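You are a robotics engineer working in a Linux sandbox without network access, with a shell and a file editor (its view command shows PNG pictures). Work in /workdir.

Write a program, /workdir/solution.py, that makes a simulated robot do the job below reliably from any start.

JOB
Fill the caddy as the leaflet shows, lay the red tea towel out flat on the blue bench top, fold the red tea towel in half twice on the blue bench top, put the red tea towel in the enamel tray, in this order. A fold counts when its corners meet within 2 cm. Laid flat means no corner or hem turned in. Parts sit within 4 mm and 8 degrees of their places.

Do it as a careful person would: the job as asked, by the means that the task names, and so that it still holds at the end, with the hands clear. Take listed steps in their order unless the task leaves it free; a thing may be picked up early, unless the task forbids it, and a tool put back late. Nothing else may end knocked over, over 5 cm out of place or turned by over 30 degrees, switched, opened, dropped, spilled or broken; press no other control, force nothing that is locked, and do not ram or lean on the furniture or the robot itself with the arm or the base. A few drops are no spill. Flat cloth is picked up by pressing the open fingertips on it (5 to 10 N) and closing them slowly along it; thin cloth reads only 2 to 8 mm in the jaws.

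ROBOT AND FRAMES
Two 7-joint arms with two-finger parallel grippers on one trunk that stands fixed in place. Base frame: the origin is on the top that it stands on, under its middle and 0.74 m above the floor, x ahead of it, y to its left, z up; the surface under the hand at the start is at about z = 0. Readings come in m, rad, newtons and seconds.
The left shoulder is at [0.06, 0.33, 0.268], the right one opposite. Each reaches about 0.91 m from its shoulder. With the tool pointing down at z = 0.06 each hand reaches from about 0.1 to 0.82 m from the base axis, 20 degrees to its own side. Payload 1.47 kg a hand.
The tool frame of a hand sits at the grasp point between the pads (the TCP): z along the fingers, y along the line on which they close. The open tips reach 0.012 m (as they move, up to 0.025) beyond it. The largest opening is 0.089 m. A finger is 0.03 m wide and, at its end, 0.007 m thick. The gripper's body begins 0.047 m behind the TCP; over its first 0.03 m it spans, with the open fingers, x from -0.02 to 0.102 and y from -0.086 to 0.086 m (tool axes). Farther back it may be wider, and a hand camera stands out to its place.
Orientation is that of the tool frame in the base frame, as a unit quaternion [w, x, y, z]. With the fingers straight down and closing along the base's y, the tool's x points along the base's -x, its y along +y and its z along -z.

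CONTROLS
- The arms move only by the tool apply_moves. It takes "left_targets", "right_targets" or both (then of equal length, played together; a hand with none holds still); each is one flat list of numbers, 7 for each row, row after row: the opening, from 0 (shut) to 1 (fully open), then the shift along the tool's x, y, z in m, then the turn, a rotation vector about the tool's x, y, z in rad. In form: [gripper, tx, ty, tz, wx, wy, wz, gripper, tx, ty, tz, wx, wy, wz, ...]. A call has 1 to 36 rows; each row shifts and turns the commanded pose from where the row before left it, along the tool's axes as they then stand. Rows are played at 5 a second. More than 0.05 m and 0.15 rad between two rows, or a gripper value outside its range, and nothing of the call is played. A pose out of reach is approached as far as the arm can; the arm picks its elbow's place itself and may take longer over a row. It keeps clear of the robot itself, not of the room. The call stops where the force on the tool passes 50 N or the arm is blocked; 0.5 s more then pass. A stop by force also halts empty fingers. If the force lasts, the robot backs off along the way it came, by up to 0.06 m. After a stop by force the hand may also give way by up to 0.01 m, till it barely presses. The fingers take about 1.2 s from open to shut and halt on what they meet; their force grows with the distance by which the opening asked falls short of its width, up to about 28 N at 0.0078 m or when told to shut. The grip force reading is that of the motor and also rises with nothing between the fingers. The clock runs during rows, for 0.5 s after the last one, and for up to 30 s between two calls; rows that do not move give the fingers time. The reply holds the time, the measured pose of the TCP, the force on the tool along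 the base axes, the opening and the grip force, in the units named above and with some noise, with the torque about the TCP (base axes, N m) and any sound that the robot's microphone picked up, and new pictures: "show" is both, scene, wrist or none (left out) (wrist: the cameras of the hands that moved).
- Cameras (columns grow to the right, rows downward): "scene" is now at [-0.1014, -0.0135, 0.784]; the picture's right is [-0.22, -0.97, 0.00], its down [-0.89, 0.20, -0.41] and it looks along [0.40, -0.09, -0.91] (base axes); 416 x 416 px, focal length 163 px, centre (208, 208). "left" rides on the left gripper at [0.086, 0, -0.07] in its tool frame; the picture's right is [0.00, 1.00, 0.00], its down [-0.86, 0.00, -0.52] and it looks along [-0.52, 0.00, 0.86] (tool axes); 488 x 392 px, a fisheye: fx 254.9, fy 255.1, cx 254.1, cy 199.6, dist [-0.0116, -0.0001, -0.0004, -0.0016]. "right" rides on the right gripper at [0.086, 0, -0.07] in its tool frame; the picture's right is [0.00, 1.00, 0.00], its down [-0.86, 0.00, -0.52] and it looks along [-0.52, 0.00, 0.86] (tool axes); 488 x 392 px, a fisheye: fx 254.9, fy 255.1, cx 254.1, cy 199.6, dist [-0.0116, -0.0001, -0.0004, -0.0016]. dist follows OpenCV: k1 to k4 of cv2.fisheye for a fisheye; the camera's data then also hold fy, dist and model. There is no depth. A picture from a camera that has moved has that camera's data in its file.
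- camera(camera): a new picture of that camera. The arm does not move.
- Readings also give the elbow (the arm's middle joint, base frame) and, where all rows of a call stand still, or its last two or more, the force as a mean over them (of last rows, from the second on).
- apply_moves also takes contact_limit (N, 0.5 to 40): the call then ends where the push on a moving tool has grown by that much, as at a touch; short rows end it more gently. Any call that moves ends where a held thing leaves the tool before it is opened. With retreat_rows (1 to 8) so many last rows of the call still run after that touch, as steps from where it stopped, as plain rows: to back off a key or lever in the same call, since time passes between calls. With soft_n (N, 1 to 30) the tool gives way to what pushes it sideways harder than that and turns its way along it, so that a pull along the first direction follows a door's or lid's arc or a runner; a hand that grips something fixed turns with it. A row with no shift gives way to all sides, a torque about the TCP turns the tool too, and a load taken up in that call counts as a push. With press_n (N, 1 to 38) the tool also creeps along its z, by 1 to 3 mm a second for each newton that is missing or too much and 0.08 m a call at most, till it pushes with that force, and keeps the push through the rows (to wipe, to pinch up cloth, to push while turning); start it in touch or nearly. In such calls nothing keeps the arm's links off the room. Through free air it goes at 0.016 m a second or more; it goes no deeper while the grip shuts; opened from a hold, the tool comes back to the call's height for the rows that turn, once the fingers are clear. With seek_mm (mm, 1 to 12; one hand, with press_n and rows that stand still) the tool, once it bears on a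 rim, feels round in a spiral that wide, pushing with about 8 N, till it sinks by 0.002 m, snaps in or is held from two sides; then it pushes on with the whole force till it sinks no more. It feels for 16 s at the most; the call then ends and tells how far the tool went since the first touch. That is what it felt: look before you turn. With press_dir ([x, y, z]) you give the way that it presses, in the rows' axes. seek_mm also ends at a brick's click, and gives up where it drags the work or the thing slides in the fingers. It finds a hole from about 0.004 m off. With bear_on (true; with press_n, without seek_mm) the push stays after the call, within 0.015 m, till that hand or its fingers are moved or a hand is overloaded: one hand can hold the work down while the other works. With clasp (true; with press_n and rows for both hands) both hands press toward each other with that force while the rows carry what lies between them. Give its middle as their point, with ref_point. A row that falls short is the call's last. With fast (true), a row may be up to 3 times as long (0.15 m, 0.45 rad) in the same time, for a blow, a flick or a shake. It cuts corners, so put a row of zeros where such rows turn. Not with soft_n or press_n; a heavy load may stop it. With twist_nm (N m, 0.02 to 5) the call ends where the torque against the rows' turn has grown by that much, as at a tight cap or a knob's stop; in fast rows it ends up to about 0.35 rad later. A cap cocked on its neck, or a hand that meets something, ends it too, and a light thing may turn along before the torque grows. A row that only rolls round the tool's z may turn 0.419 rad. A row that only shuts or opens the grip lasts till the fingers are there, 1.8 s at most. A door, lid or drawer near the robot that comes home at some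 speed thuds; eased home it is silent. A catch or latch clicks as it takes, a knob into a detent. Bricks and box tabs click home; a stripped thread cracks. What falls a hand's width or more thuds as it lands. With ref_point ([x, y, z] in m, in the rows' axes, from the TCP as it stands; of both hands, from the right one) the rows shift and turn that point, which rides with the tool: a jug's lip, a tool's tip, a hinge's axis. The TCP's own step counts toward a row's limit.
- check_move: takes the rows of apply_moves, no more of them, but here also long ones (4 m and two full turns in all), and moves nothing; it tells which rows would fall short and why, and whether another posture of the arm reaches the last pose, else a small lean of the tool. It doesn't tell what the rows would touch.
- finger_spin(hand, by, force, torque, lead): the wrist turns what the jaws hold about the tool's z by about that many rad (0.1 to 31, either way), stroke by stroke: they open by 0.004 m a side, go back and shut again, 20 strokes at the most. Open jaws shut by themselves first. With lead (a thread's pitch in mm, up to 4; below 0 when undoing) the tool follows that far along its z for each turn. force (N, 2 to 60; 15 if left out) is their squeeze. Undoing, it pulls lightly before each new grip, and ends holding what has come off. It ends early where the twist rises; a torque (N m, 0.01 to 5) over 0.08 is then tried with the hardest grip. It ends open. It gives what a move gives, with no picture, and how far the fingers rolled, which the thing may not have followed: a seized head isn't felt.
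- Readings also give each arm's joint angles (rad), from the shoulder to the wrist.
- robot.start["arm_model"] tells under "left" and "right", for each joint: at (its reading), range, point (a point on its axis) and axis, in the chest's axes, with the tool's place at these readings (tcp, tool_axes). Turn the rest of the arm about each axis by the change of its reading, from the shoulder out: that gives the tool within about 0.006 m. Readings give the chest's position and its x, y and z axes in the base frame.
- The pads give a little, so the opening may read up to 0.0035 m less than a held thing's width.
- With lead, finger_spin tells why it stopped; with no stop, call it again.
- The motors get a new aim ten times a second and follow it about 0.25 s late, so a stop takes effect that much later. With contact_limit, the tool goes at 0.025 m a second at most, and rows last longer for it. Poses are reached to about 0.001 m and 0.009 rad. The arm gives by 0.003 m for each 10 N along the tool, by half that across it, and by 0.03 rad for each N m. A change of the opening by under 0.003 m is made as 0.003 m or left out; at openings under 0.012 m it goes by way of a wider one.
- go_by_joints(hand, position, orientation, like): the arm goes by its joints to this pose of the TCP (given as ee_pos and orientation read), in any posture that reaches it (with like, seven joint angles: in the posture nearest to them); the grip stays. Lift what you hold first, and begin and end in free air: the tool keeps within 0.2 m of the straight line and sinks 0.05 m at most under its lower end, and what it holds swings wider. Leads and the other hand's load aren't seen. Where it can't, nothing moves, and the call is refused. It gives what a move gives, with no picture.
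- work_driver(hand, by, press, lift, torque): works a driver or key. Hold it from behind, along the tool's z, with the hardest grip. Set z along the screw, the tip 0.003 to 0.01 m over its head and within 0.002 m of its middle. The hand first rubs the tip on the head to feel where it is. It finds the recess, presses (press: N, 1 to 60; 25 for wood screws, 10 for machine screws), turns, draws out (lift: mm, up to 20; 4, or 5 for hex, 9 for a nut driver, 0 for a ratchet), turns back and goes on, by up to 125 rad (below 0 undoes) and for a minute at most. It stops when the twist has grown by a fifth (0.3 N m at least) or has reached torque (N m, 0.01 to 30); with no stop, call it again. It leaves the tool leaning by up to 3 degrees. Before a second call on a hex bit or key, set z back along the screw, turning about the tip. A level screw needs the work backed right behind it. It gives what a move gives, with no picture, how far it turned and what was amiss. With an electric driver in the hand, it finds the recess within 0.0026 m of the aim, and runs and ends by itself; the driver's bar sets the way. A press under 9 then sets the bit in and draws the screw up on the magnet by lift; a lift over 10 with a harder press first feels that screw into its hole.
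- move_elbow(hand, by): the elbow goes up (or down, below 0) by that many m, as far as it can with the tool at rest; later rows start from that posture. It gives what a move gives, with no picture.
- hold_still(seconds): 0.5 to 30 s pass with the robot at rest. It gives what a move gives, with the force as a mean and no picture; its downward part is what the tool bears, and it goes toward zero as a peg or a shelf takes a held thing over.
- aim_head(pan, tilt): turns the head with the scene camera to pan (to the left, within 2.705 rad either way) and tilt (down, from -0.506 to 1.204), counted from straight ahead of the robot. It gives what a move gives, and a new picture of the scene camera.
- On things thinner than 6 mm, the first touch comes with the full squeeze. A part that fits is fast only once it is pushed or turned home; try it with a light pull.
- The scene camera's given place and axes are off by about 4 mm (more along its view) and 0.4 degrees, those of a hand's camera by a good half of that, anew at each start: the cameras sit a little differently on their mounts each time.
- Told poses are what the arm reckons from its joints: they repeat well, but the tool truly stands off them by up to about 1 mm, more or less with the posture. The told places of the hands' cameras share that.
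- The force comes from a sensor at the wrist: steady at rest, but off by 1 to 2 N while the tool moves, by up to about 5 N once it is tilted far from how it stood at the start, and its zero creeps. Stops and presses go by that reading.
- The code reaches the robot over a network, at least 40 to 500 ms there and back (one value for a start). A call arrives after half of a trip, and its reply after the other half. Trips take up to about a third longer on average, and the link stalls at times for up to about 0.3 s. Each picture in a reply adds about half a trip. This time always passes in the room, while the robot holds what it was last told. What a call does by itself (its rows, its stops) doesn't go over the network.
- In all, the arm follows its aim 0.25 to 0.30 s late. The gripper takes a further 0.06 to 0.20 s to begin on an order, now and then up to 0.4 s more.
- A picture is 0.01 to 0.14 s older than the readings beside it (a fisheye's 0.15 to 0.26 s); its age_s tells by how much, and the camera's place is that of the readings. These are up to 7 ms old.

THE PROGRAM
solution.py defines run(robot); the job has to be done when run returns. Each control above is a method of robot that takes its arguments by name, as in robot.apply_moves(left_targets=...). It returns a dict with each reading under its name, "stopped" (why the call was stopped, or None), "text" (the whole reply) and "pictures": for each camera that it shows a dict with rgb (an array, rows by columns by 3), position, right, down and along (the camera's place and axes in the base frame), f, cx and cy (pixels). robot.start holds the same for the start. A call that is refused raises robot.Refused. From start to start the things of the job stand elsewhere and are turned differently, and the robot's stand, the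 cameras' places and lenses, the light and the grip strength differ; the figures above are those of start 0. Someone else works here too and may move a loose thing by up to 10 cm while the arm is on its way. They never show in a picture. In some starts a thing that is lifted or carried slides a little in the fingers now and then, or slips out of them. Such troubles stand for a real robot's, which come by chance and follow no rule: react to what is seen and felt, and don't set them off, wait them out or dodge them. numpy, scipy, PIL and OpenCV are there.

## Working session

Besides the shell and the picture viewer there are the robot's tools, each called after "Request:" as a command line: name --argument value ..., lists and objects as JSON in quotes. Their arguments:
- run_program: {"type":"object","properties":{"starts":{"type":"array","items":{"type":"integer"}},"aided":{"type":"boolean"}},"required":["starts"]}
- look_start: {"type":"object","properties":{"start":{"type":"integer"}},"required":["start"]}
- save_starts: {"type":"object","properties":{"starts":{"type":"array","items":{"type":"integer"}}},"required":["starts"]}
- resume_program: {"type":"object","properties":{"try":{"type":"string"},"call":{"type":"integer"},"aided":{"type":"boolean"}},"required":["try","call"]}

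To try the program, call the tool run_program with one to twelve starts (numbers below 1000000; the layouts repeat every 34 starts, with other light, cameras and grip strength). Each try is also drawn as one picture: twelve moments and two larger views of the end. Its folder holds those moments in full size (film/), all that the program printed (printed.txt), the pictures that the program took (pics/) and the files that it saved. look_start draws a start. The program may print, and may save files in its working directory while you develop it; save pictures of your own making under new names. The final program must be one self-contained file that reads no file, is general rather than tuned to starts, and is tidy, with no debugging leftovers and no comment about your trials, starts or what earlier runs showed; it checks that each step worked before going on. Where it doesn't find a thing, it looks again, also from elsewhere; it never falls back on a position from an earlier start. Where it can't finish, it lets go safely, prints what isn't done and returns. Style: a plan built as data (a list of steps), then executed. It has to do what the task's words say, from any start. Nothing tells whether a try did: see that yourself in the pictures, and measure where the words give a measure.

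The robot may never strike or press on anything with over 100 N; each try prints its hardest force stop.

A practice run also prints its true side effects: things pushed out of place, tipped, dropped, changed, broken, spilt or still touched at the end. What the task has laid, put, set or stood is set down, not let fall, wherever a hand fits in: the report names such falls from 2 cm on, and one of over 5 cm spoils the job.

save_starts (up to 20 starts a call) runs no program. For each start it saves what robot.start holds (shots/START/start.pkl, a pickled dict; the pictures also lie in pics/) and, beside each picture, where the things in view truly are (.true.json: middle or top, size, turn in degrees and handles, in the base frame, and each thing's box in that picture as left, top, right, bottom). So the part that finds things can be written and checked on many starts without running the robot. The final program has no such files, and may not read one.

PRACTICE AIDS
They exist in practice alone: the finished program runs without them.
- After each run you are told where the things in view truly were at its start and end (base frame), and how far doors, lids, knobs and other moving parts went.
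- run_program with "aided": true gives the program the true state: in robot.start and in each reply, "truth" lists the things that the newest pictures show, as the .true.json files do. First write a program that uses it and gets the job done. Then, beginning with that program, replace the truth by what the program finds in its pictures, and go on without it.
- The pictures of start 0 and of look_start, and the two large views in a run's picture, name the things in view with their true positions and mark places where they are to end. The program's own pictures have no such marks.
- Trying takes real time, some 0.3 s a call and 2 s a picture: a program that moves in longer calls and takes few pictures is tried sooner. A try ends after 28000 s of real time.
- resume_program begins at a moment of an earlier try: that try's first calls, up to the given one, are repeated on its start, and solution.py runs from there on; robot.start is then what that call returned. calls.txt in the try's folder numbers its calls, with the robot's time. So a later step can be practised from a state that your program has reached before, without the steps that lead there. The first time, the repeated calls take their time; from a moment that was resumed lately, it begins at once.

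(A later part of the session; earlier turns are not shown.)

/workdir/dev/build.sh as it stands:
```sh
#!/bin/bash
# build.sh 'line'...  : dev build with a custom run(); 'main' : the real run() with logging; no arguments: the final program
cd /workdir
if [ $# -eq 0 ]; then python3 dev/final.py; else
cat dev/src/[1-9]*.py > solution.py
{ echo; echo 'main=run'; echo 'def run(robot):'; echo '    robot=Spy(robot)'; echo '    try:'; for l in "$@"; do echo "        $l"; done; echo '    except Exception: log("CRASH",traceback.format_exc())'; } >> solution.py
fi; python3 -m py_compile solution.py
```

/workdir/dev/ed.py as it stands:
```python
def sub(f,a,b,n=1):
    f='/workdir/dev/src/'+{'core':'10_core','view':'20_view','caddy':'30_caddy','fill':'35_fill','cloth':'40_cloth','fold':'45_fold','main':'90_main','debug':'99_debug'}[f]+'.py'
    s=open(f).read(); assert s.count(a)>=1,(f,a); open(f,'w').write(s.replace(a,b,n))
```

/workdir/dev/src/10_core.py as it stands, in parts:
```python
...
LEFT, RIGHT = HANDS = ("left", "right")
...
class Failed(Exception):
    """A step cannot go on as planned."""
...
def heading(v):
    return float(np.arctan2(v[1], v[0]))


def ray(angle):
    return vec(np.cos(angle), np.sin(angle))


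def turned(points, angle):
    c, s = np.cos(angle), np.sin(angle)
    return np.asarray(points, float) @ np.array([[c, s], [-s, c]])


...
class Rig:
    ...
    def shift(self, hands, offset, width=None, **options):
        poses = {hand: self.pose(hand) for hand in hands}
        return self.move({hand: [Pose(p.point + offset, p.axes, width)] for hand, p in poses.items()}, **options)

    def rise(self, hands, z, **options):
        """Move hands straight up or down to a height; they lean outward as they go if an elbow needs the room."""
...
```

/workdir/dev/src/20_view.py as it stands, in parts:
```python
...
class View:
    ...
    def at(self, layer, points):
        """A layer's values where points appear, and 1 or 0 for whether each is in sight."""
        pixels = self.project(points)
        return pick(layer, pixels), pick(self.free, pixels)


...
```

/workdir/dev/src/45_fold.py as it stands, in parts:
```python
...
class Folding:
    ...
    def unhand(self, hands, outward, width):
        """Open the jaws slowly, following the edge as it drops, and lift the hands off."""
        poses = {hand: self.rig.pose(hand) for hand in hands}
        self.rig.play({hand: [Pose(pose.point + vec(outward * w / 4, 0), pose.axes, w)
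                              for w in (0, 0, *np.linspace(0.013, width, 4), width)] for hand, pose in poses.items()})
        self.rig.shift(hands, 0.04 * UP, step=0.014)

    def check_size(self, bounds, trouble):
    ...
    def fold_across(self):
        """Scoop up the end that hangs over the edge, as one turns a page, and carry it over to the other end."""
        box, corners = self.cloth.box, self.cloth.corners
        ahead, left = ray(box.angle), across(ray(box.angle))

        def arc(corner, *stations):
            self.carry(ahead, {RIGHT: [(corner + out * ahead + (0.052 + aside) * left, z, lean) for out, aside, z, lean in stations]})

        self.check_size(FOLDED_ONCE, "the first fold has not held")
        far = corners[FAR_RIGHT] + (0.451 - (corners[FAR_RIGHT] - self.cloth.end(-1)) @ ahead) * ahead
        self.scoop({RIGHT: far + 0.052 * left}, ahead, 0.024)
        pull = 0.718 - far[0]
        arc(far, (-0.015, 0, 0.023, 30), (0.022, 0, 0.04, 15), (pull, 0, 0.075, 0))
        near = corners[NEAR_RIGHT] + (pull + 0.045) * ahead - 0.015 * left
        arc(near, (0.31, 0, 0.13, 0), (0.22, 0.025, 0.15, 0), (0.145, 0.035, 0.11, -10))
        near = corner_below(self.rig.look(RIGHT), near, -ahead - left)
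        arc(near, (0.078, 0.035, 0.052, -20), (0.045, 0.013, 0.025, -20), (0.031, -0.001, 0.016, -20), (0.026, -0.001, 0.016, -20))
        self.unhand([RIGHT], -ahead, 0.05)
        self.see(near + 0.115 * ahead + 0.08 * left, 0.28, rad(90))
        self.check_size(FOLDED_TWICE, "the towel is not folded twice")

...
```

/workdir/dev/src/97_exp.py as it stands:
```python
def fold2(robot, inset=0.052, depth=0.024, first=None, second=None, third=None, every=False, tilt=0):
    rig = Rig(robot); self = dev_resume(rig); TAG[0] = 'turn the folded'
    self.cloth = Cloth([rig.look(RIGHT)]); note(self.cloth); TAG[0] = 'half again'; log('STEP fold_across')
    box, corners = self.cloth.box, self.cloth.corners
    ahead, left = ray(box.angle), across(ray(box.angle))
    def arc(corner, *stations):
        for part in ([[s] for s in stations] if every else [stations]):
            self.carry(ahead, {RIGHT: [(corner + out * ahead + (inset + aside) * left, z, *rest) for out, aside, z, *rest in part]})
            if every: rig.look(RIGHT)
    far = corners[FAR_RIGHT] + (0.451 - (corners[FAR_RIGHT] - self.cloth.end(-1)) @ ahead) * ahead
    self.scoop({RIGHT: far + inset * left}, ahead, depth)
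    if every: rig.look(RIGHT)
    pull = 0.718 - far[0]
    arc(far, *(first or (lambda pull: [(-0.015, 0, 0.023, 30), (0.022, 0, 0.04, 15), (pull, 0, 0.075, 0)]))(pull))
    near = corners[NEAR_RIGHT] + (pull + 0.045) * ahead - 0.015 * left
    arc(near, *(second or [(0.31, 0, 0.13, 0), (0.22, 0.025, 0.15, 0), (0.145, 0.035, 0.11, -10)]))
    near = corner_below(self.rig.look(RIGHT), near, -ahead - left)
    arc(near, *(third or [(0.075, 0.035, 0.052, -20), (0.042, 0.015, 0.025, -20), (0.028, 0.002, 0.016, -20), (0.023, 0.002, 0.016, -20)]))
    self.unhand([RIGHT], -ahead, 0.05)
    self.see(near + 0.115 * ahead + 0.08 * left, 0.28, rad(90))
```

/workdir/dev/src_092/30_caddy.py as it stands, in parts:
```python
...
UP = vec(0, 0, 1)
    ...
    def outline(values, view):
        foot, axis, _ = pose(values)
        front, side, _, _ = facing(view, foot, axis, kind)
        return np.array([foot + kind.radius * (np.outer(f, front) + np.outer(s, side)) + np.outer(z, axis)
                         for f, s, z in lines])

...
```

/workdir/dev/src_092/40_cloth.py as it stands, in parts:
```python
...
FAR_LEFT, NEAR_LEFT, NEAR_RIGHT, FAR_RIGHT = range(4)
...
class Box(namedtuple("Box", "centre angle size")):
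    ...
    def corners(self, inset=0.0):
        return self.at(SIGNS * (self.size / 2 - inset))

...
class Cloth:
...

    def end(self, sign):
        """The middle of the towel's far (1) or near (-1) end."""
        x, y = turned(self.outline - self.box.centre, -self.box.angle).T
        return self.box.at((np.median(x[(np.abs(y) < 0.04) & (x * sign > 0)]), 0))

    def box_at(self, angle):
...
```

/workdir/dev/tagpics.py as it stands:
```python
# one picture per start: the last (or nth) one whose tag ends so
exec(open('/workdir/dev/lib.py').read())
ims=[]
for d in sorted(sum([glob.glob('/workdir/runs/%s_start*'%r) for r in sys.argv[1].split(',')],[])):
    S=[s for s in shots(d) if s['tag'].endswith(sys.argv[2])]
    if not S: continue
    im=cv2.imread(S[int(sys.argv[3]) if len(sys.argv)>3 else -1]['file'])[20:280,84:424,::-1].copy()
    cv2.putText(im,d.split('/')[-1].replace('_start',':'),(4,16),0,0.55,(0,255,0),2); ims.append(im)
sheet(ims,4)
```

View /tmp/o.png

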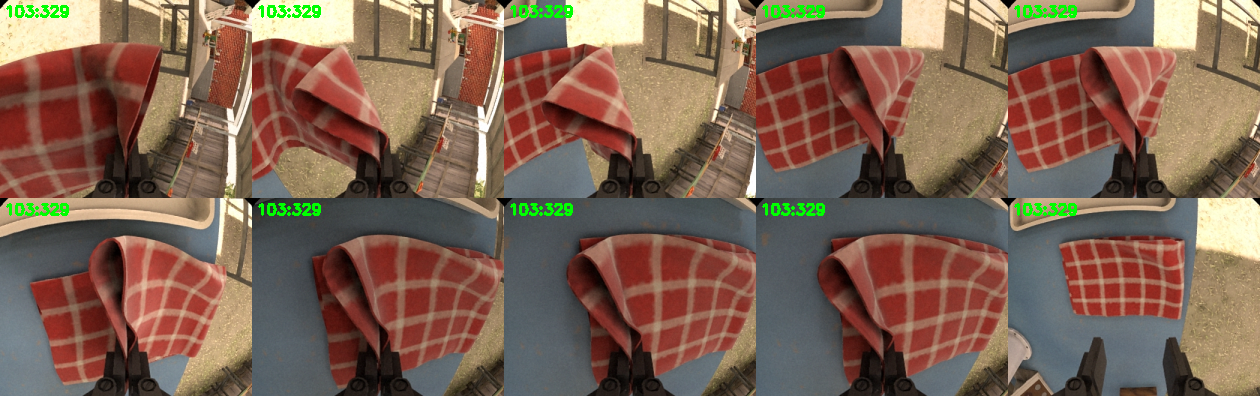

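```bash
cd /workdir/dev; python3 - <<'EOF'
from ed import sub
sub('cloth','''    def end(self, sign):
        """The middle of the towel's far (1) or near (-1) end."""
        x, y = turned(self.outline - self.box.centre, -self.box.angle).T
        return self.box.at((np.median(x[(np.abs(y) < 0.04) & (x * sign > 0)]), 0))
''','''    def hem(self, start, way, width):
        """Where a band of some width, going one way from a point on the towel, crosses its outline."""
        out, aside = turned(self.outline - start, -heading(way)).T
        crossing = out[(np.abs(aside) < width / 2) & (out > 0)]
        if not len(crossing):
            raise Failed("the towel is out of shape")
        return start + way * np.median(crossing)

    def end(self, sign):
        """The middle of the towel's far (1) or near (-1) end."""
        return self.hem(self.box.centre, sign * ray(self.box.angle), 0.08)
''')
sub('fold','''        """Scoop up the end that hangs over the edge, as one turns a page, and carry it over to the other end."""
''','''        """Scoop up the end that hangs over the edge, draw the strip out and carry that end over to the other one.

        The hand leans well forward as it rises, or the corner that it does not hold would stay turned back.
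        """
''')
sub('fold','''        far = corners[FAR_RIGHT] + (0.451 - (corners[FAR_RIGHT] - self.cloth.end(-1)) @ ahead) * ahead
''','''        far = self.cloth.hem(self.cloth.end(-1) + 0.4 * ahead, -left, 0.05) + 0.051 * ahead
''')
sub('fold','(-0.015, 0, 0.023, 30), (0.022, 0, 0.04, 15), (pull, 0, 0.075, 0))','(-0.015, 0, 0.023, 20), (0.022, 0, 0.035, -10), (pull, 0, 0.06, -55))')
sub('fold','(0.31, 0, 0.13, 0), (0.22, 0.025, 0.15, 0), (0.145, 0.035, 0.11, -10))','(0.31, 0, 0.13, -55), (0.22, 0.025, 0.15, -45), (0.145, 0.035, 0.11, -32))')
sub('fold','(0.078, 0.035, 0.052, -20), (0.045, 0.013, 0.025, -20), (0.031, -0.001, 0.016, -20), (0.026, -0.001, 0.016, -20))','(0.075, 0.035, 0.052, -25), (0.042, 0.013, 0.025, -20), (0.028, -0.001, 0.016, -20), (0.023, -0.001, 0.016, -20))')
sub('fold','''        self.rig.shift(hands, 0.04 * UP, step=0.014)
''','''        self.rig.rise(hands, poses[RIGHT].point[2] + 0.04, step=0.014)
''')
EOF
cd ..; python3 dev/mock.py 0 5 6 7 23 33 | cut -c1-250; dev/build.sh 'main(robot)'
```

```text
5 ok [ 0.412 -0.255] {} {'turn_s8': ('right', 0, -0.06)}
6 ok [ 0.412 -0.205] {} {'turn_s8': ('right', 0, -0.07)}
23 ok [ 0.362 -0.255] {} {'turn_s8': ('right', 0, -0.12)}
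33 ok [ 0.362 -0.248] {} {'turn_s8': ('right', 0, -0.12)}
```

Request:
run_program --starts '[310,313,314,318,329,333,1025,1026,1031,1035,1040,1041]' --aided true

```text
start 310: the program ran to its end; ended at 446 s after 211 calls; force stops 0; side effects: none; picture: runs/104_start310/film.png
truly, at the start (base frame, m): sauce caddy middle [0.49, -0.675, 0.017], turned 83.0 degrees; tomato sauce bottle middle [0.267, -0.471, 0.065], turned -164.0 degrees; mustard bottle middle [0.29, -0.551, 0.065], turned 171.0 degrees; relish bottle middle [0.268, -0.711, 0.065], turned 119.0 degrees; salt pot middle [0.262, -0.634, 0.035], turned 145.0 degrees; pepper pot middle [0.365, -0.527, 0.035], turned -10.0 degrees; herb pot middle [0.315, -0.822, 0.035], turned -14.0 degrees; red tea towel middle [0.401, -0.303, 0.003], its own corners [[0.476, -0.266, 0.002], [0.228, -0.09, 0.004], [0.388, -0.327, 0.002], [0.569, -0.516, 0.004]], 72% lying open; blue bench top top [0.24, -0.3, 0.0], turned 90.0 degrees; towel tray top [0.395, 0.045, 0.004], turned 90.0 degrees; leaflet middle [0.038, -0.659, 0.133], turned 95.0 degrees; enamel tray middle [0.395, 0.045, 0.015], turned 90.0 degrees
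truly, at the end (base frame, m): sauce caddy middle [0.49, -0.675, 0.017], turned 83.0 degrees; tomato sauce bottle middle [0.453, -0.732, 0.073], turned -180.0 degrees; mustard bottle middle [0.459, -0.671, 0.073], turned 165.0 degrees; relish bottle middle [0.468, -0.609, 0.073], turned 111.0 degrees; salt pot middle [0.262, -0.634, 0.035], turned 145.0 degrees; pepper pot middle [0.365, -0.527, 0.035], turned -10.0 degrees; herb pot middle [0.314, -0.847, 0.016], turned 2.0 degrees; red tea towel middle [0.401, -0.303, 0.003], its own corners [[0.476, -0.266, 0.002], [0.228, -0.09, 0.004], [0.388, -0.327, 0.002], [0.569, -0.516, 0.004]], 72% lying open; blue bench top top [0.24, -0.3, 0.0], turned 90.0 degrees; towel tray top [0.395, 0.045, 0.004], turned 90.0 degrees; leaflet middle [0.038, -0.659, 0.133], turned 95.0 degrees
Stopped: a pose is out of the right arm's reach. Not done: put the herb pot in the caddy; put the pepper pot in the caddy; put the salt pot in the caddy; lay the towel out flat; fold the towel in half; turn the folded towel to the bench's edge; fold the towel in half again; turn the towel's hems to the bench's edge; put the towel in the tray.

start 313: the program ran to its end; ended at 518 s after 267 calls; force stops 0; side effects: none; picture: runs/104_start313/film.png
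truly, at the start (base frame, m): sauce caddy middle [0.444, -0.643, 0.017], turned 94.0 degrees; tomato sauce bottle middle [0.12, -0.469, 0.065], turned 68.0 degrees; mustard bottle middle [0.255, -0.62, 0.065], turned 156.0 degrees; relish bottle middle [0.319, -0.547, 0.065], turned -94.0 degrees; salt pot middle [0.245, -0.727, 0.035], turned -84.0 degrees; pepper pot middle [0.351, -0.806, 0.035], turned -82.0 degrees; herb pot middle [0.281, -0.791, 0.035], turned -73.0 degrees; red tea towel middle [0.333, -0.303, 0.003], its own corners [[0.404, -0.261, 0.002], [0.143, -0.106, 0.004], [0.321, -0.329, 0.002], [0.518, -0.502, 0.004]], 72% lying open; blue bench top top [0.19, -0.3, 0.0], turned 90.0 degrees; towel tray top [0.345, 0.045, 0.004], turned 90.0 degrees; leaflet middle [0.001, -0.74, 0.133], turned 83.0 degrees; enamel tray middle [0.345, 0.045, 0.015], turned 90.0 degrees
truly, at the end (base frame, m): sauce caddy middle [0.446, -0.644, 0.017], turned 90.0 degrees; tomato sauce bottle middle [0.415, -0.708, 0.073], turned 67.0 degrees; mustard bottle middle [0.415, -0.645, 0.073], turned 156.0 degrees; relish bottle middle [0.415, -0.581, 0.073], turned -96.0 degrees; salt pot middle [0.48, -0.705, 0.043], turned -80.0 degrees; pepper pot middle [0.478, -0.644, 0.043], turned -80.0 degrees; herb pot middle [0.477, -0.581, 0.043], turned -57.0 degrees; red tea towel middle [0.339, 0.046, 0.008], its own corners [[0.448, 0.12, 0.006], [0.444, 0.122, 0.005], [0.45, 0.12, 0.009], [0.45, 0.121, 0.008]], 27% lying open; blue bench top top [0.19, -0.3, 0.0], turned 90.0 degrees; towel tray top [0.345, 0.045, 0.004], turned 90.0 degrees; enamel tray middle [0.345, 0.045, 0.015], turned 90.0 degrees
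The caddy is filled, and the towel lies folded in the tray.

start 314: the program ran to its end; ended at 669 s after 353 calls; force stops 0; side effects: none; picture: runs/104_start314/film.png
truly, at the start (base frame, m): sauce caddy middle [0.496, -0.597, 0.017], turned 80.0 degrees; tomato sauce bottle middle [0.313, -0.524, 0.065], turned 45.0 degrees; mustard bottle middle [0.506, -0.748, 0.065], turned 3.0 degrees; relish bottle middle [0.317, -0.663, 0.065], turned -166.0 degrees; salt pot middle [0.327, -0.446, 0.035], turned 15.0 degrees; pepper pot middle [0.317, -0.784, 0.035], turned 1.0 degrees; herb pot middle [0.346, -0.59, 0.035], turned 75.0 degrees; red tea towel middle [0.395, -0.237, 0.003], its own corners [[0.467, -0.195, 0.002], [0.21, -0.035, 0.004], [0.384, -0.262, 0.002], [0.575, -0.44, 0.004]], 72% lying open; blue bench top top [0.24, -0.25, 0.0], turned 90.0 degrees; towel tray top [0.395, 0.095, 0.004], turned 90.0 degrees; leaflet middle [0.025, -0.635, 0.133], turned 94.0 degrees; enamel tray middle [0.395, 0.095, 0.015], turned 90.0 degrees
truly, at the end (base frame, m): sauce caddy middle [0.497, -0.597, 0.017], turned 80.0 degrees; relish bottle middle [0.478, -0.53, 0.073], turned -162.0 degrees; herb pot middle [0.54, -0.542, 0.043], turned 35.0 degrees; red tea towel middle [0.402, 0.101, 0.008], its own corners [[0.517, 0.171, 0.007], [0.509, 0.177, 0.005], [0.513, 0.163, 0.01], [0.519, 0.165, 0.008]], 27% lying open; blue bench top top [0.24, -0.25, 0.0], turned 90.0 degrees; towel tray top [0.395, 0.095, 0.004], turned 90.0 degrees; enamel tray middle [0.395, 0.095, 0.015], turned 90.0 degrees
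The caddy is filled, and the towel lies folded in the tray.

start 318: the program ran to its end; ended at 513 s after 257 calls; force stops 0; side effects: none; picture: runs/104_start318/film.png
truly, at the start (base frame, m): sauce caddy middle [0.519, -0.647, 0.017], turned 87.0 degrees; tomato sauce bottle middle [0.222, -0.618, 0.065], turned 99.0 degrees; mustard bottle middle [0.367, -0.752, 0.065], turned 22.0 degrees; relish bottle middle [0.258, -0.791, 0.065], turned 118.0 degrees; salt pot middle [0.331, -0.544, 0.035], turned 139.0 degrees; pepper pot middle [0.412, -0.554, 0.035], turned 8.0 degrees; herb pot middle [0.295, -0.723, 0.035], turned -114.0 degrees; red tea towel middle [0.403, -0.297, 0.003], its own corners [[0.478, -0.261, 0.002], [0.232, -0.082, 0.004], [0.39, -0.321, 0.002], [0.569, -0.511, 0.004]], 72% lying open; blue bench top top [0.24, -0.3, 0.0], turned 90.0 degrees; towel tray top [0.395, 0.045, 0.004], turned 90.0 degrees; leaflet middle [0.066, -0.662, 0.133], turned 94.0 degrees; enamel tray middle [0.395, 0.045, 0.015], turned 90.0 degrees
truly, at the end (base frame, m): sauce caddy middle [0.517, -0.648, 0.017], turned 86.0 degrees; mustard bottle middle [0.486, -0.645, 0.073], turned 18.0 degrees; relish bottle middle [0.49, -0.583, 0.073], turned 114.0 degrees; herb pot middle [0.553, -0.588, 0.043], turned -118.0 degrees; red tea towel middle [0.406, 0.047, 0.008], its own corners [[0.52, 0.118, 0.007], [0.519, 0.119, 0.005], [0.518, 0.114, 0.01], [0.519, 0.114, 0.008]], 26% lying open; blue bench top top [0.24, -0.3, 0.0], turned 90.0 degrees; towel tray top [0.395, 0.045, 0.004], turned 90.0 degrees; enamel tray middle [0.395, 0.045, 0.015], turned 90.0 degrees
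The caddy is filled, and the towel lies folded in the tray.

start 329: the program ran to its end; ended at 470 s after 251 calls; force stops 0; side effects: none; picture: runs/104_start329/film.png
truly, at the start (base frame, m): sauce caddy middle [0.453, -0.595, 0.017], turned 93.0 degrees; tomato sauce bottle middle [0.202, -0.586, 0.065], turned -147.0 degrees; mustard bottle middle [0.162, -0.73, 0.065], turned 142.0 degrees; relish bottle middle [0.291, -0.811, 0.065], turned -20.0 degrees; salt pot middle [0.172, -0.481, 0.035], turned -77.0 degrees; pepper pot middle [0.322, -0.703, 0.035], turned -148.0 degrees; herb pot middle [0.313, -0.601, 0.035], turned 117.0 degrees; red tea towel middle [0.367, -0.245, 0.003], its own corners [[0.44, -0.205, 0.002], [0.185, -0.039, 0.004], [0.356, -0.27, 0.002], [0.544, -0.451, 0.003]], 72% lying open; blue bench top top [0.19, -0.25, 0.0], turned 90.0 degrees; towel tray top [0.345, 0.095, 0.004], turned 90.0 degrees; leaflet middle [0.009, -0.67, 0.133], turned 93.0 degrees; enamel tray middle [0.345, 0.095, 0.015], turned 90.0 degrees
truly, at the end (base frame, m): sauce caddy middle [0.453, -0.595, 0.017], turned 93.0 degrees; mustard bottle middle [0.423, -0.598, 0.073], turned 145.0 degrees; relish bottle middle [0.42, -0.534, 0.073], turned -17.0 degrees; pepper pot middle [0.487, -0.594, 0.043], turned -130.0 degrees; herb pot middle [0.482, -0.53, 0.043], turned 180.0 degrees; red tea towel middle [0.353, 0.096, 0.008], its own corners [[0.469, 0.168, 0.006], [0.467, 0.169, 0.005], [0.465, 0.157, 0.01], [0.466, 0.16, 0.008]], 27% lying open; blue bench top top [0.19, -0.25, 0.0], turned 90.0 degrees; towel tray top [0.345, 0.095, 0.004], turned 90.0 degrees; enamel tray middle [0.345, 0.095, 0.015],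 turned 90.0 degrees
The caddy is filled, and the towel lies folded in the tray.

start 333: the program ran to its end; ended at 368 s after 219 calls; force stops 0; side effects: none; picture: runs/104_start333/film.png
truly, at the start (base frame, m): sauce caddy middle [0.499, -0.637, 0.017], turned 89.0 degrees; tomato sauce bottle middle [0.315, -0.773, 0.065], turned -156.0 degrees; mustard bottle middle [0.371, -0.523, 0.065], turned -89.0 degrees; relish bottle middle [0.264, -0.573, 0.065], turned 73.0 degrees; salt pot middle [0.392, -0.683, 0.035], turned -166.0 degrees; pepper pot middle [0.356, -0.585, 0.035], turned 9.0 degrees; herb pot middle [0.247, -0.7, 0.035], turned 15.0 degrees; red tea towel middle [0.315, -0.288, 0.003], its own corners [[0.385, -0.246, 0.002], [0.124, -0.091, 0.004], [0.304, -0.314, 0.002], [0.5, -0.487, 0.004]], 72% lying open; blue bench top top [0.24, -0.3, 0.0], turned 90.0 degrees; towel tray top [0.395, 0.045, 0.004], turned 90.0 degrees; leaflet middle [0.07, -0.643, 0.133], turned 102.0 degrees; enamel tray middle [0.395, 0.045, 0.015], turned 90.0 degrees
truly, at the end (base frame, m): sauce caddy middle [0.449, -0.647, 0.017], turned 63.0 degrees; tomato sauce bottle middle [0.395, -0.689, 0.073], turned 180.0 degrees; mustard bottle middle [0.422, -0.634, 0.073], turned -114.0 degrees; relish bottle middle [0.452, -0.578, 0.073], turned 49.0 degrees; salt pot middle [0.427, -0.723, 0.05], turned 149.0 degrees; pepper pot middle [0.476, -0.662, 0.043], turned -73.0 degrees; herb pot middle [0.507, -0.606, 0.043], turned -16.0 degrees; red tea towel middle [0.315, -0.288, 0.003], its own corners [[0.385, -0.246, 0.002], [0.124, -0.091, 0.004], [0.304, -0.314, 0.002], [0.5, -0.487, 0.004]], 72% lying open; blue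 bench top top [0.24, -0.3, 0.0], turned 90.0 degrees; towel tray top [0.395, 0.045, 0.004], turned 90.0 degrees; leaflet middle [0.07, -0.643, 0.133], turned 102.0 degrees
Stopped: the salt pot is not in sight. Not done: put the salt pot in the caddy; lay the towel out flat; fold the towel in half; turn the folded towel to the bench's edge; fold the towel in half again; turn the towel's hems to the bench's edge; put the towel in the tray.

start 1025: the program ran to its end; ended at 465 s after 244 calls; force stops 0; side effects: none; picture: runs/104_start1025/film.png
truly, at the start (base frame, m): sauce caddy middle [0.489, -0.702, 0.017], turned 72.0 degrees; tomato sauce bottle middle [0.545, -0.511, 0.065], turned 68.0 degrees; mustard bottle middle [0.377, -0.495, 0.065], turned -7.0 degrees; relish bottle middle [0.251, -0.675, 0.065], turned 42.0 degrees; salt pot middle [0.307, -0.471, 0.035], turned 157.0 degrees; pepper pot middle [0.173, -0.419, 0.035], turned -152.0 degrees; herb pot middle [0.357, -0.771, 0.035], turned 91.0 degrees; red tea towel middle [0.373, -0.258, 0.003], its own corners [[0.445, -0.219, 0.002], [0.19, -0.054, 0.004], [0.361, -0.283, 0.002], [0.551, -0.463, 0.004]], 72% lying open; blue bench top top [0.24, -0.25, 0.0], turned 90.0 degrees; towel tray top [0.395, 0.095, 0.004], turned 90.0 degrees; leaflet middle [0.065, -0.679, 0.133], turned 81.0 degrees; enamel tray middle [0.395, 0.095, 0.015], turned 90.0 degrees
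truly, at the end (base frame, m): red tea towel middle [0.41, 0.102, 0.008], its own corners [[0.522, 0.172, 0.007], [0.523, 0.175, 0.005], [0.521, 0.165, 0.01], [0.522, 0.164, 0.008]], 27% lying open; blue bench top top [0.24, -0.25, 0.0], turned 90.0 degrees; towel tray top [0.395, 0.095, 0.004], turned 90.0 degrees; enamel tray middle [0.395, 0.095, 0.015], turned 90.0 degrees
The caddy is filled, and the towel lies folded in the tray.

start 1026: the program ran to its end; ended at 522 s after 250 calls; force stops 0; side effects: none; picture: runs/104_start1026/film.png
truly, at the start (base frame, m): sauce caddy middle [0.489, -0.563, 0.017], turned 93.0 degrees; tomato sauce bottle middle [0.322, -0.533, 0.065], turned 14.0 degrees; mustard bottle middle [0.385, -0.569, 0.065], turned 88.0 degrees; relish bottle middle [0.344, -0.417, 0.065], turned -19.0 degrees; salt pot middle [0.267, -0.712, 0.035], turned -92.0 degrees; pepper pot middle [0.355, -0.724, 0.035], turned 61.0 degrees; herb pot middle [0.385, -0.648, 0.035], turned 36.0 degrees; red tea towel middle [0.398, -0.201, 0.003], its own corners [[0.471, -0.161, 0.002], [0.216, 0.004, 0.004], [0.387, -0.227, 0.002], [0.575, -0.407, 0.003]], 72% lying open; blue bench top top [0.24, -0.2, 0.0], turned 90.0 degrees; towel tray top [0.395, 0.145, 0.004], turned 90.0 degrees; leaflet middle [0.113, -0.644, 0.133], turned 85.0 degrees; enamel tray middle [0.395, 0.145, 0.015], turned 90.0 degrees
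truly, at the end (base frame, m): sauce caddy middle [0.489, -0.563, 0.017], turned 93.0 degrees; red tea towel middle [0.406, 0.15, 0.008], its own corners [[0.518, 0.227, 0.007], [0.52, 0.227, 0.005], [0.511, 0.219, 0.01], [0.516, 0.217, 0.009]], 27% lying open; blue bench top top [0.24, -0.2, 0.0], turned 90.0 degrees; towel tray top [0.395, 0.145, 0.004], turned 90.0 degrees; enamel tray middle [0.395, 0.145, 0.015], turned 90.0 degrees
The caddy is filled, and the towel lies folded in the tray.

start 1031: the program ran to its end; ended at 1130 s after 564 calls; force stops 0; side effects: none; picture: runs/104_start1031/film.png
truly, at the start (base frame, m): sauce caddy middle [0.511, -0.638, 0.017], turned 93.0 degrees; tomato sauce bottle middle [0.344, -0.475, 0.065], turned 144.0 degrees; mustard bottle middle [0.334, -0.633, 0.065], turned -9.0 degrees; relish bottle middle [0.301, -0.559, 0.065], turned -144.0 degrees; salt pot middle [0.391, -0.752, 0.035], turned -5.0 degrees; pepper pot middle [0.327, -0.784, 0.035], turned -114.0 degrees; herb pot middle [0.394, -0.572, 0.035], turned -89.0 degrees; red tea towel middle [0.364, -0.24, 0.003], its own corners [[0.436, -0.199, 0.002], [0.18, -0.036, 0.004], [0.352, -0.265, 0.002], [0.543, -0.443, 0.004]], 72% lying open; blue bench top top [0.24, -0.25, 0.0], turned 90.0 degrees; towel tray top [0.395, 0.095, 0.004], turned 90.0 degrees; leaflet middle [0.08, -0.7, 0.133], turned 93.0 degrees; enamel tray middle [0.395, 0.095, 0.015], turned 90.0 degrees
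truly, at the end (base frame, m): sauce caddy middle [0.511, -0.637, 0.017], turned 93.0 degrees; tomato sauce bottle middle [0.486, -0.702, 0.073], turned 142.0 degrees; mustard bottle middle [0.481, -0.64, 0.073], turned -6.0 degrees; relish bottle middle [0.478, -0.577, 0.073], turned -129.0 degrees; salt pot middle [0.548, -0.697, 0.043], turned 13.0 degrees; pepper pot middle [0.545, -0.634, 0.043], turned -111.0 degrees; herb pot middle [0.538, -0.571, 0.043], turned -132.0 degrees; red tea towel middle [0.41, -0.249, 0.001], its own corners [[0.567, -0.098, 0.004], [0.26, -0.067, 0.008], [0.256, -0.454, 0.001], [0.564, -0.476, 0.001]], 90% lying open; blue bench top top [0.24, -0.25, 0.0], turned 90.0 degrees; towel tray top [0.395, 0.095, 0.004], turned 90.0 degrees; enamel tray middle [0.395, 0.095, 0.015], turned 90.0 degrees
Trying again to lay the towel out flat: the towel does not lie flat.
Trying again to lay the towel out flat: the towel does not lie flat.
Stopped: the towel does not lie flat. Not done: lay the towel out flat; fold the towel in half; turn the folded towel to the bench's edge; fold the towel in half again; turn the towel's hems to the bench's edge; put the towel in the tray.

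start 1035: the program ran to its end; ended at 493 s after 256 calls; force stops 0; side effects: none; picture: runs/104_start1035/film.png
truly, at the start (base frame, m): sauce caddy middle [0.5, -0.667, 0.017], turned 92.0 degrees; tomato sauce bottle middle [0.204, -0.533, 0.065], turned 179.0 degrees; mustard bottle middle [0.347, -0.828, 0.065], turned 150.0 degrees; relish bottle middle [0.296, -0.674, 0.065], turned -2.0 degrees; salt pot middle [0.244, -0.852, 0.035], turned 86.0 degrees; pepper pot middle [0.311, -0.761, 0.035], turned 142.0 degrees; herb pot middle [0.368, -0.598, 0.035], turned -159.0 degrees; red tea towel middle [0.396, -0.306, 0.003], its own corners [[0.471, -0.271, 0.002], [0.228, -0.089, 0.004], [0.383, -0.33, 0.002], [0.559, -0.523, 0.004]], 72% lying open; blue bench top top [0.24, -0.3, 0.0], turned 90.0 degrees; towel tray top [0.395, 0.045, 0.004], turned 90.0 degrees; enamel tray middle [0.395, 0.045, 0.015], turned 90.0 degrees; leaflet middle [0.049, -0.62, 0.133], turned 91.0 degrees
truly, at the end (base frame, m): sauce caddy middle [0.5, -0.667, 0.017], turned 92.0 degrees; relish bottle middle [0.468, -0.606, 0.073], turned -1.0 degrees; herb pot middle [0.529, -0.602, 0.043], turned 158.0 degrees; red tea towel middle [0.404, 0.047, 0.009], its own corners [[0.516, 0.121, 0.007], [0.505, 0.126, 0.005], [0.516, 0.117, 0.009], [0.52, 0.117, 0.007]], 27% lying open; blue bench top top [0.24, -0.3, 0.0], turned 90.0 degrees; towel tray top [0.395, 0.045, 0.004], turned 90.0 degrees; enamel tray middle [0.395, 0.045, 0.015], turned 90.0 degrees
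The caddy is filled, and the towel lies folded in the tray.

start 1040: the program ran to its end; ended at 498 s after 255 calls; force stops 0; side effects: none; picture: runs/104_start1040/film.png
truly, at the start (base frame, m): sauce caddy middle [0.511, -0.697, 0.017], turned 85.0 degrees; tomato sauce bottle middle [0.308, -0.579, 0.065], turned 18.0 degrees; mustard bottle middle [0.347, -0.801, 0.065], turned 18.0 degrees; relish bottle middle [0.31, -0.718, 0.065], turned -4.0 degrees; salt pot middle [0.386, -0.68, 0.035], turned -44.0 degrees; pepper pot middle [0.303, -0.489, 0.035], turned 77.0 degrees; herb pot middle [0.213, -0.644, 0.035], turned 69.0 degrees; red tea towel middle [0.415, -0.304, 0.003], its own corners [[0.486, -0.263, 0.002], [0.228, -0.104, 0.005], [0.404, -0.329, 0.002], [0.597, -0.506, 0.004]], 72% lying open; blue bench top top [0.24, -0.3, 0.0], turned 90.0 degrees; towel tray top [0.395, 0.045, 0.004], turned 90.0 degrees; leaflet middle [0.044, -0.647, 0.133], turned 85.0 degrees; enamel tray middle [0.395, 0.045, 0.015], turned 90.0 degrees
truly, at the end (base frame, m): sauce caddy middle [0.511, -0.697, 0.017], turned 85.0 degrees; relish bottle middle [0.485, -0.633, 0.073], turned 6.0 degrees; herb pot middle [0.547, -0.637, 0.043], turned 60.0 degrees; red tea towel middle [0.404, 0.048, 0.008], its own corners [[0.516, 0.13, 0.007], [0.515, 0.127, 0.005], [0.505, 0.121, 0.009], [0.514, 0.118, 0.008]], 27% lying open; blue bench top top [0.24, -0.3, 0.0], turned 90.0 degrees; towel tray top [0.395, 0.045, 0.004], turned 90.0 degrees; enamel tray middle [0.395, 0.045, 0.015], turned 90.0 degrees
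The caddy is filled, and the towel lies folded in the tray.

start 1041: the program ran to its end; ended at 536 s after 275 calls; force stops 0; side effects: none; picture: runs/104_start1041/film.png
truly, at the start (base frame, m): sauce caddy middle [0.466, -0.78, 0.017], turned -93.0 degrees; tomato sauce bottle middle [0.505, -0.594, 0.065], turned -110.0 degrees; mustard bottle middle [0.344, -0.734, 0.065], turned 107.0 degrees; relish bottle middle [0.265, -0.634, 0.065], turned 17.0 degrees; salt pot middle [0.159, -0.756, 0.035], turned 46.0 degrees; pepper pot middle [0.375, -0.51, 0.035], turned -128.0 degrees; herb pot middle [0.276, -0.779, 0.035], turned 43.0 degrees; red tea towel middle [0.356, -0.285, 0.003], its own corners [[0.428, -0.244, 0.002], [0.171, -0.082, 0.004], [0.344, -0.31, 0.002], [0.536, -0.488, 0.004]], 72% lying open; blue bench top top [0.24, -0.3, 0.0], turned 90.0 degrees; towel tray top [0.395, 0.045, 0.004], turned 90.0 degrees; leaflet middle [0.007, -0.717, 0.133], turned 91.0 degrees; enamel tray middle [0.395, 0.045, 0.015], turned 90.0 degrees
truly, at the end (base frame, m): red tea towel middle [0.399, 0.051, 0.009], its own corners [[0.517, 0.114, 0.006], [0.514, 0.116, 0.005], [0.514, 0.113, 0.01], [0.517, 0.106, 0.008]], 27% lying open; blue bench top top [0.24, -0.3, 0.0], turned 90.0 degrees; towel tray top [0.395, 0.045, 0.004], turned 90.0 degrees; enamel tray middle [0.395, 0.045, 0.015], turned 90.0 degrees
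The caddy is filled, and the towel lies folded in the tray.
```

```bash
cd /workdir; python3 dev/f9.py 104; grep -E "^(TROUBLE|RETRY|CRASH|FAILED)" runs/104_*/log.txt | cut -c1-150; python3 dev/tagpics.py 104 'half again'
```

```text
104:1025 f1   2   0,  0   2 | f2 e  -2  10 top   4  -3 low   0   2 | end e   1   9 top   1  -1 low   1   3 | gap  13  11 | 163 471, 231 182, 238 179
104:1026 f1  -1  -2,  2  -1 | f2 e   4  11 top   6  -3 low   2  -1 | end e   6   9 top   5  -2 low   2   0 | gap  13  13 | 162 470, 237 167, 236 172
104:1035 f1   5   6, -2   5 | f2 e  -7   7 top   5   1 low  -7   5 | end e  -8   6 top   4   0 low -11   5 | gap  16  18 | 163 475, 236 183, 249 172
104:1040 f1  -2  -1,  1  -3 | f2 e   5  11 top   7  -3 low   1  -3 | end e   6   9 top   9  -3 low  -1  -3 | gap  14  14 | 160 471, 240 167, 238 172
104:1041 f1   2   3,  5   2 | f2 e  -3   7 top   5  -6 low  -3   2 | end e  -0   6 top   3  -7 low  -3   2 | gap  14  11 | 162 472, 238 173, 240 184
 104:313 f1   3   3, -1   3 | f2 e  -8   2 top   2   0 low  -4   2 | end e  -4   0 top   0   1 low  -4   2 | gap  12   7 | 166 482, 241 173, 250 170
 104:314 f1   5   4, -7   5 | f2 e  -4  12 top   5   3 low  -5   6 | end e  -3  10 top   6   2 low  -8   6 | gap  18  16 | 161 483, 235 173, 242 172
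 104:318 f1   0   2, -3   1 | f2 e  -1   7 top   4  -1 low  -2  -1 | end e   1   4 top   1   0 low  -1   1 | gap   9   7 | 163 469, 239 171, 245 168
 104:329 f1   0   1, -4   1 | f2 e   1  12 top   2   3 low  -2   1 | end e   2  10 top   1   3 low  -2   1 | gap  15  13 | 163 480, 231 176, 236 171
    mean f1   2   2, -1   2 | f2 e  -2   9 top   4  -1 low  -2   1 | end e   0   7 top   3  -1 low  -3   2 | gap  14  12 | 163 475, 236 174, 242 173
     std f1   2   2,  3   2 | f2 e   4   3 top   2   3 low   3   3 | end e   4   3 top   3   3 low   4   3 | gap   3   3 |   1   5,   3   5,   5   5
runs/104_start1031/log.txt:RETRY the towel does not lie flat
runs/104_start1031/log.txt:RETRY the towel does not lie flat
runs/104_start1031/log.txt:FAILED Traceback (most recent call last):
runs/104_start1041/log.txt:TROUBLE stopped in row 5 (right hand): the held thing left the tool; the commanded pose is now the measured one
runs/104_start310/log.txt:TROUBLE stopped in row 5 (right hand): the held thing left the tool; the commanded pose is now the measured one
runs/104_start310/log.txt:TROUBLE stopped in row 6 (right hand): the held thing left the tool; the commanded pose is now the measured one
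runs/104_start310/log.txt:TROUBLE stopped in row 6 (right hand): the held thing left the tool; the commanded pose is now the measured one
runs/104_start310/log.txt:TROUBLE a pose is out of the right arm's reach
runs/104_start310/log.txt:TROUBLE a pose is out of the right arm's reach
runs/104_start310/log.txt:TROUBLE a pose is out of the right arm's reach
runs/104_start310/log.txt:TROUBLE a pose is out of the right arm's reach
runs/104_start310/log.txt:TROUBLE a pose is out of the right arm's reach
runs/104_start310/log.txt:TROUBLE a pose is out of the right arm's reach
runs/104_start310/log.txt:TROUBLE a pose is out of the right arm's reach
runs/104_start310/log.txt:FAILED Traceback (most recent call last):
runs/104_start314/log.txt:TROUBLE stopped in row 6 (right hand): the held thing left the tool; the commanded pose is now the measured one
runs/104_start314/log.txt:TROUBLE stopped in row 6 (right hand): the held thing left the tool; the commanded pose is now the measured one
runs/104_start314/log.txt:TROUBLE a pose is out of the right arm's reach
runs/104_start333/log.txt:TROUBLE the salt pot does not go into its hole
runs/104_start333/log.txt:TROUBLE the salt pot is not in sight
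runs/104_start333/log.txt:TROUBLE the salt pot is not in sight
runs/104_start333/log.txt:TROUBLE the salt pot is not in sight
runs/104_start333/log.txt:TROUBLE there is no room for the hand at the salt pot
runs/104_start333/log.txt:TROUBLE there is no room for the hand at the salt pot
runs/104_start333/log.txt:TROUBLE there is no room for the hand at the salt pot
runs/104_start333/log.txt:TROUBLE the salt pot is not in sight
runs/104_start333/log.txt:FAILED Traceback (most recent call last):
```

View /tmp/o.png

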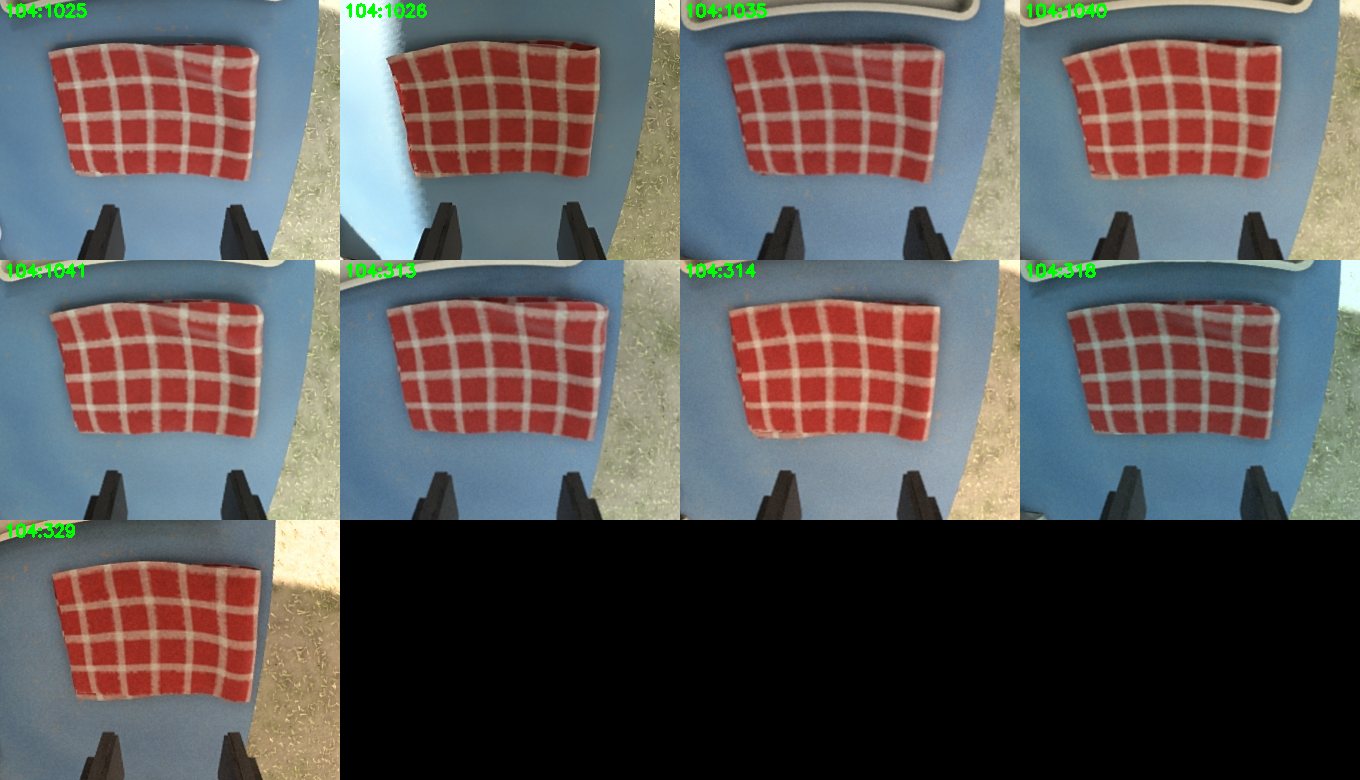

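```bash
cd /workdir; ls dev dev/src; wc -l dev/src/*; cat dev/build.sh
```

```text
dev:
base0.py
base1.py
build.sh
crop.py
cv.py
e2.py
ed.py
ends.py
evc.py
evs.py
exp_fold1.py
exp_fold1b.py
f1.py
f2.py
f3.py
f4.py
f5.py
f6.py
f7.py
f8.py
f9.py
final.py
final_v1.py
kin.py
known.py
lay.png
lib.py
m.py
m_left0.png
m_left1.png
m_left2.png
m_right0.png
m_right1.png
m_right2.png
m_scene0.png
m_scene1.png
m_scene2.png
mk.sh
mock.py
mockfill.py
mont.py
mounts.pkl
moved.py
old_45_fold.py
pv.py
rect.py
seq.py
show.sh
space.py
src
src_088
src_092
src_pinch
sum.py
surv.py
t1.py
t2.py
t3.py
t4.py
tab.py
tab.txt
tab2.py
tagpics.py
tipeval.py
tipeval2.py
tl.sh
truth.pkl
v.png
v2.png
x.sh

dev/src:
10_core.py
20_view.py
30_caddy.py
35_fill.py
40_cloth.py
45_fold.py
90_main.py
97_exp.py
98_known.py
99_debug.py
  314 dev/src/10_core.py
  132 dev/src/20_view.py
  144 dev/src/30_caddy.py
  281 dev/src/35_fill.py
  129 dev/src/40_cloth.py
  380 dev/src/45_fold.py
   51 dev/src/90_main.py
   21 dev/src/97_exp.py
    2 dev/src/98_known.py
   99 dev/src/99_debug.py
 1553 total
#!/bin/bash
# build.sh 'line'...  : dev build with a custom run(); 'main' : the real run() with logging; no arguments: the final program
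cd /workdir
if [ $# -eq 0 ]; then python3 dev/final.py; else
cat dev/src/[1-9]*.py > solution.py
{ echo; echo 'main=run'; echo 'def run(robot):'; echo '    robot=Spy(robot)'; echo '    try:'; for l in "$@"; do echo "        $l"; done; echo '    except Exception: log("CRASH",traceback.format_exc())'; } >> solution.py
fi; python3 -m py_compile solution.py
```

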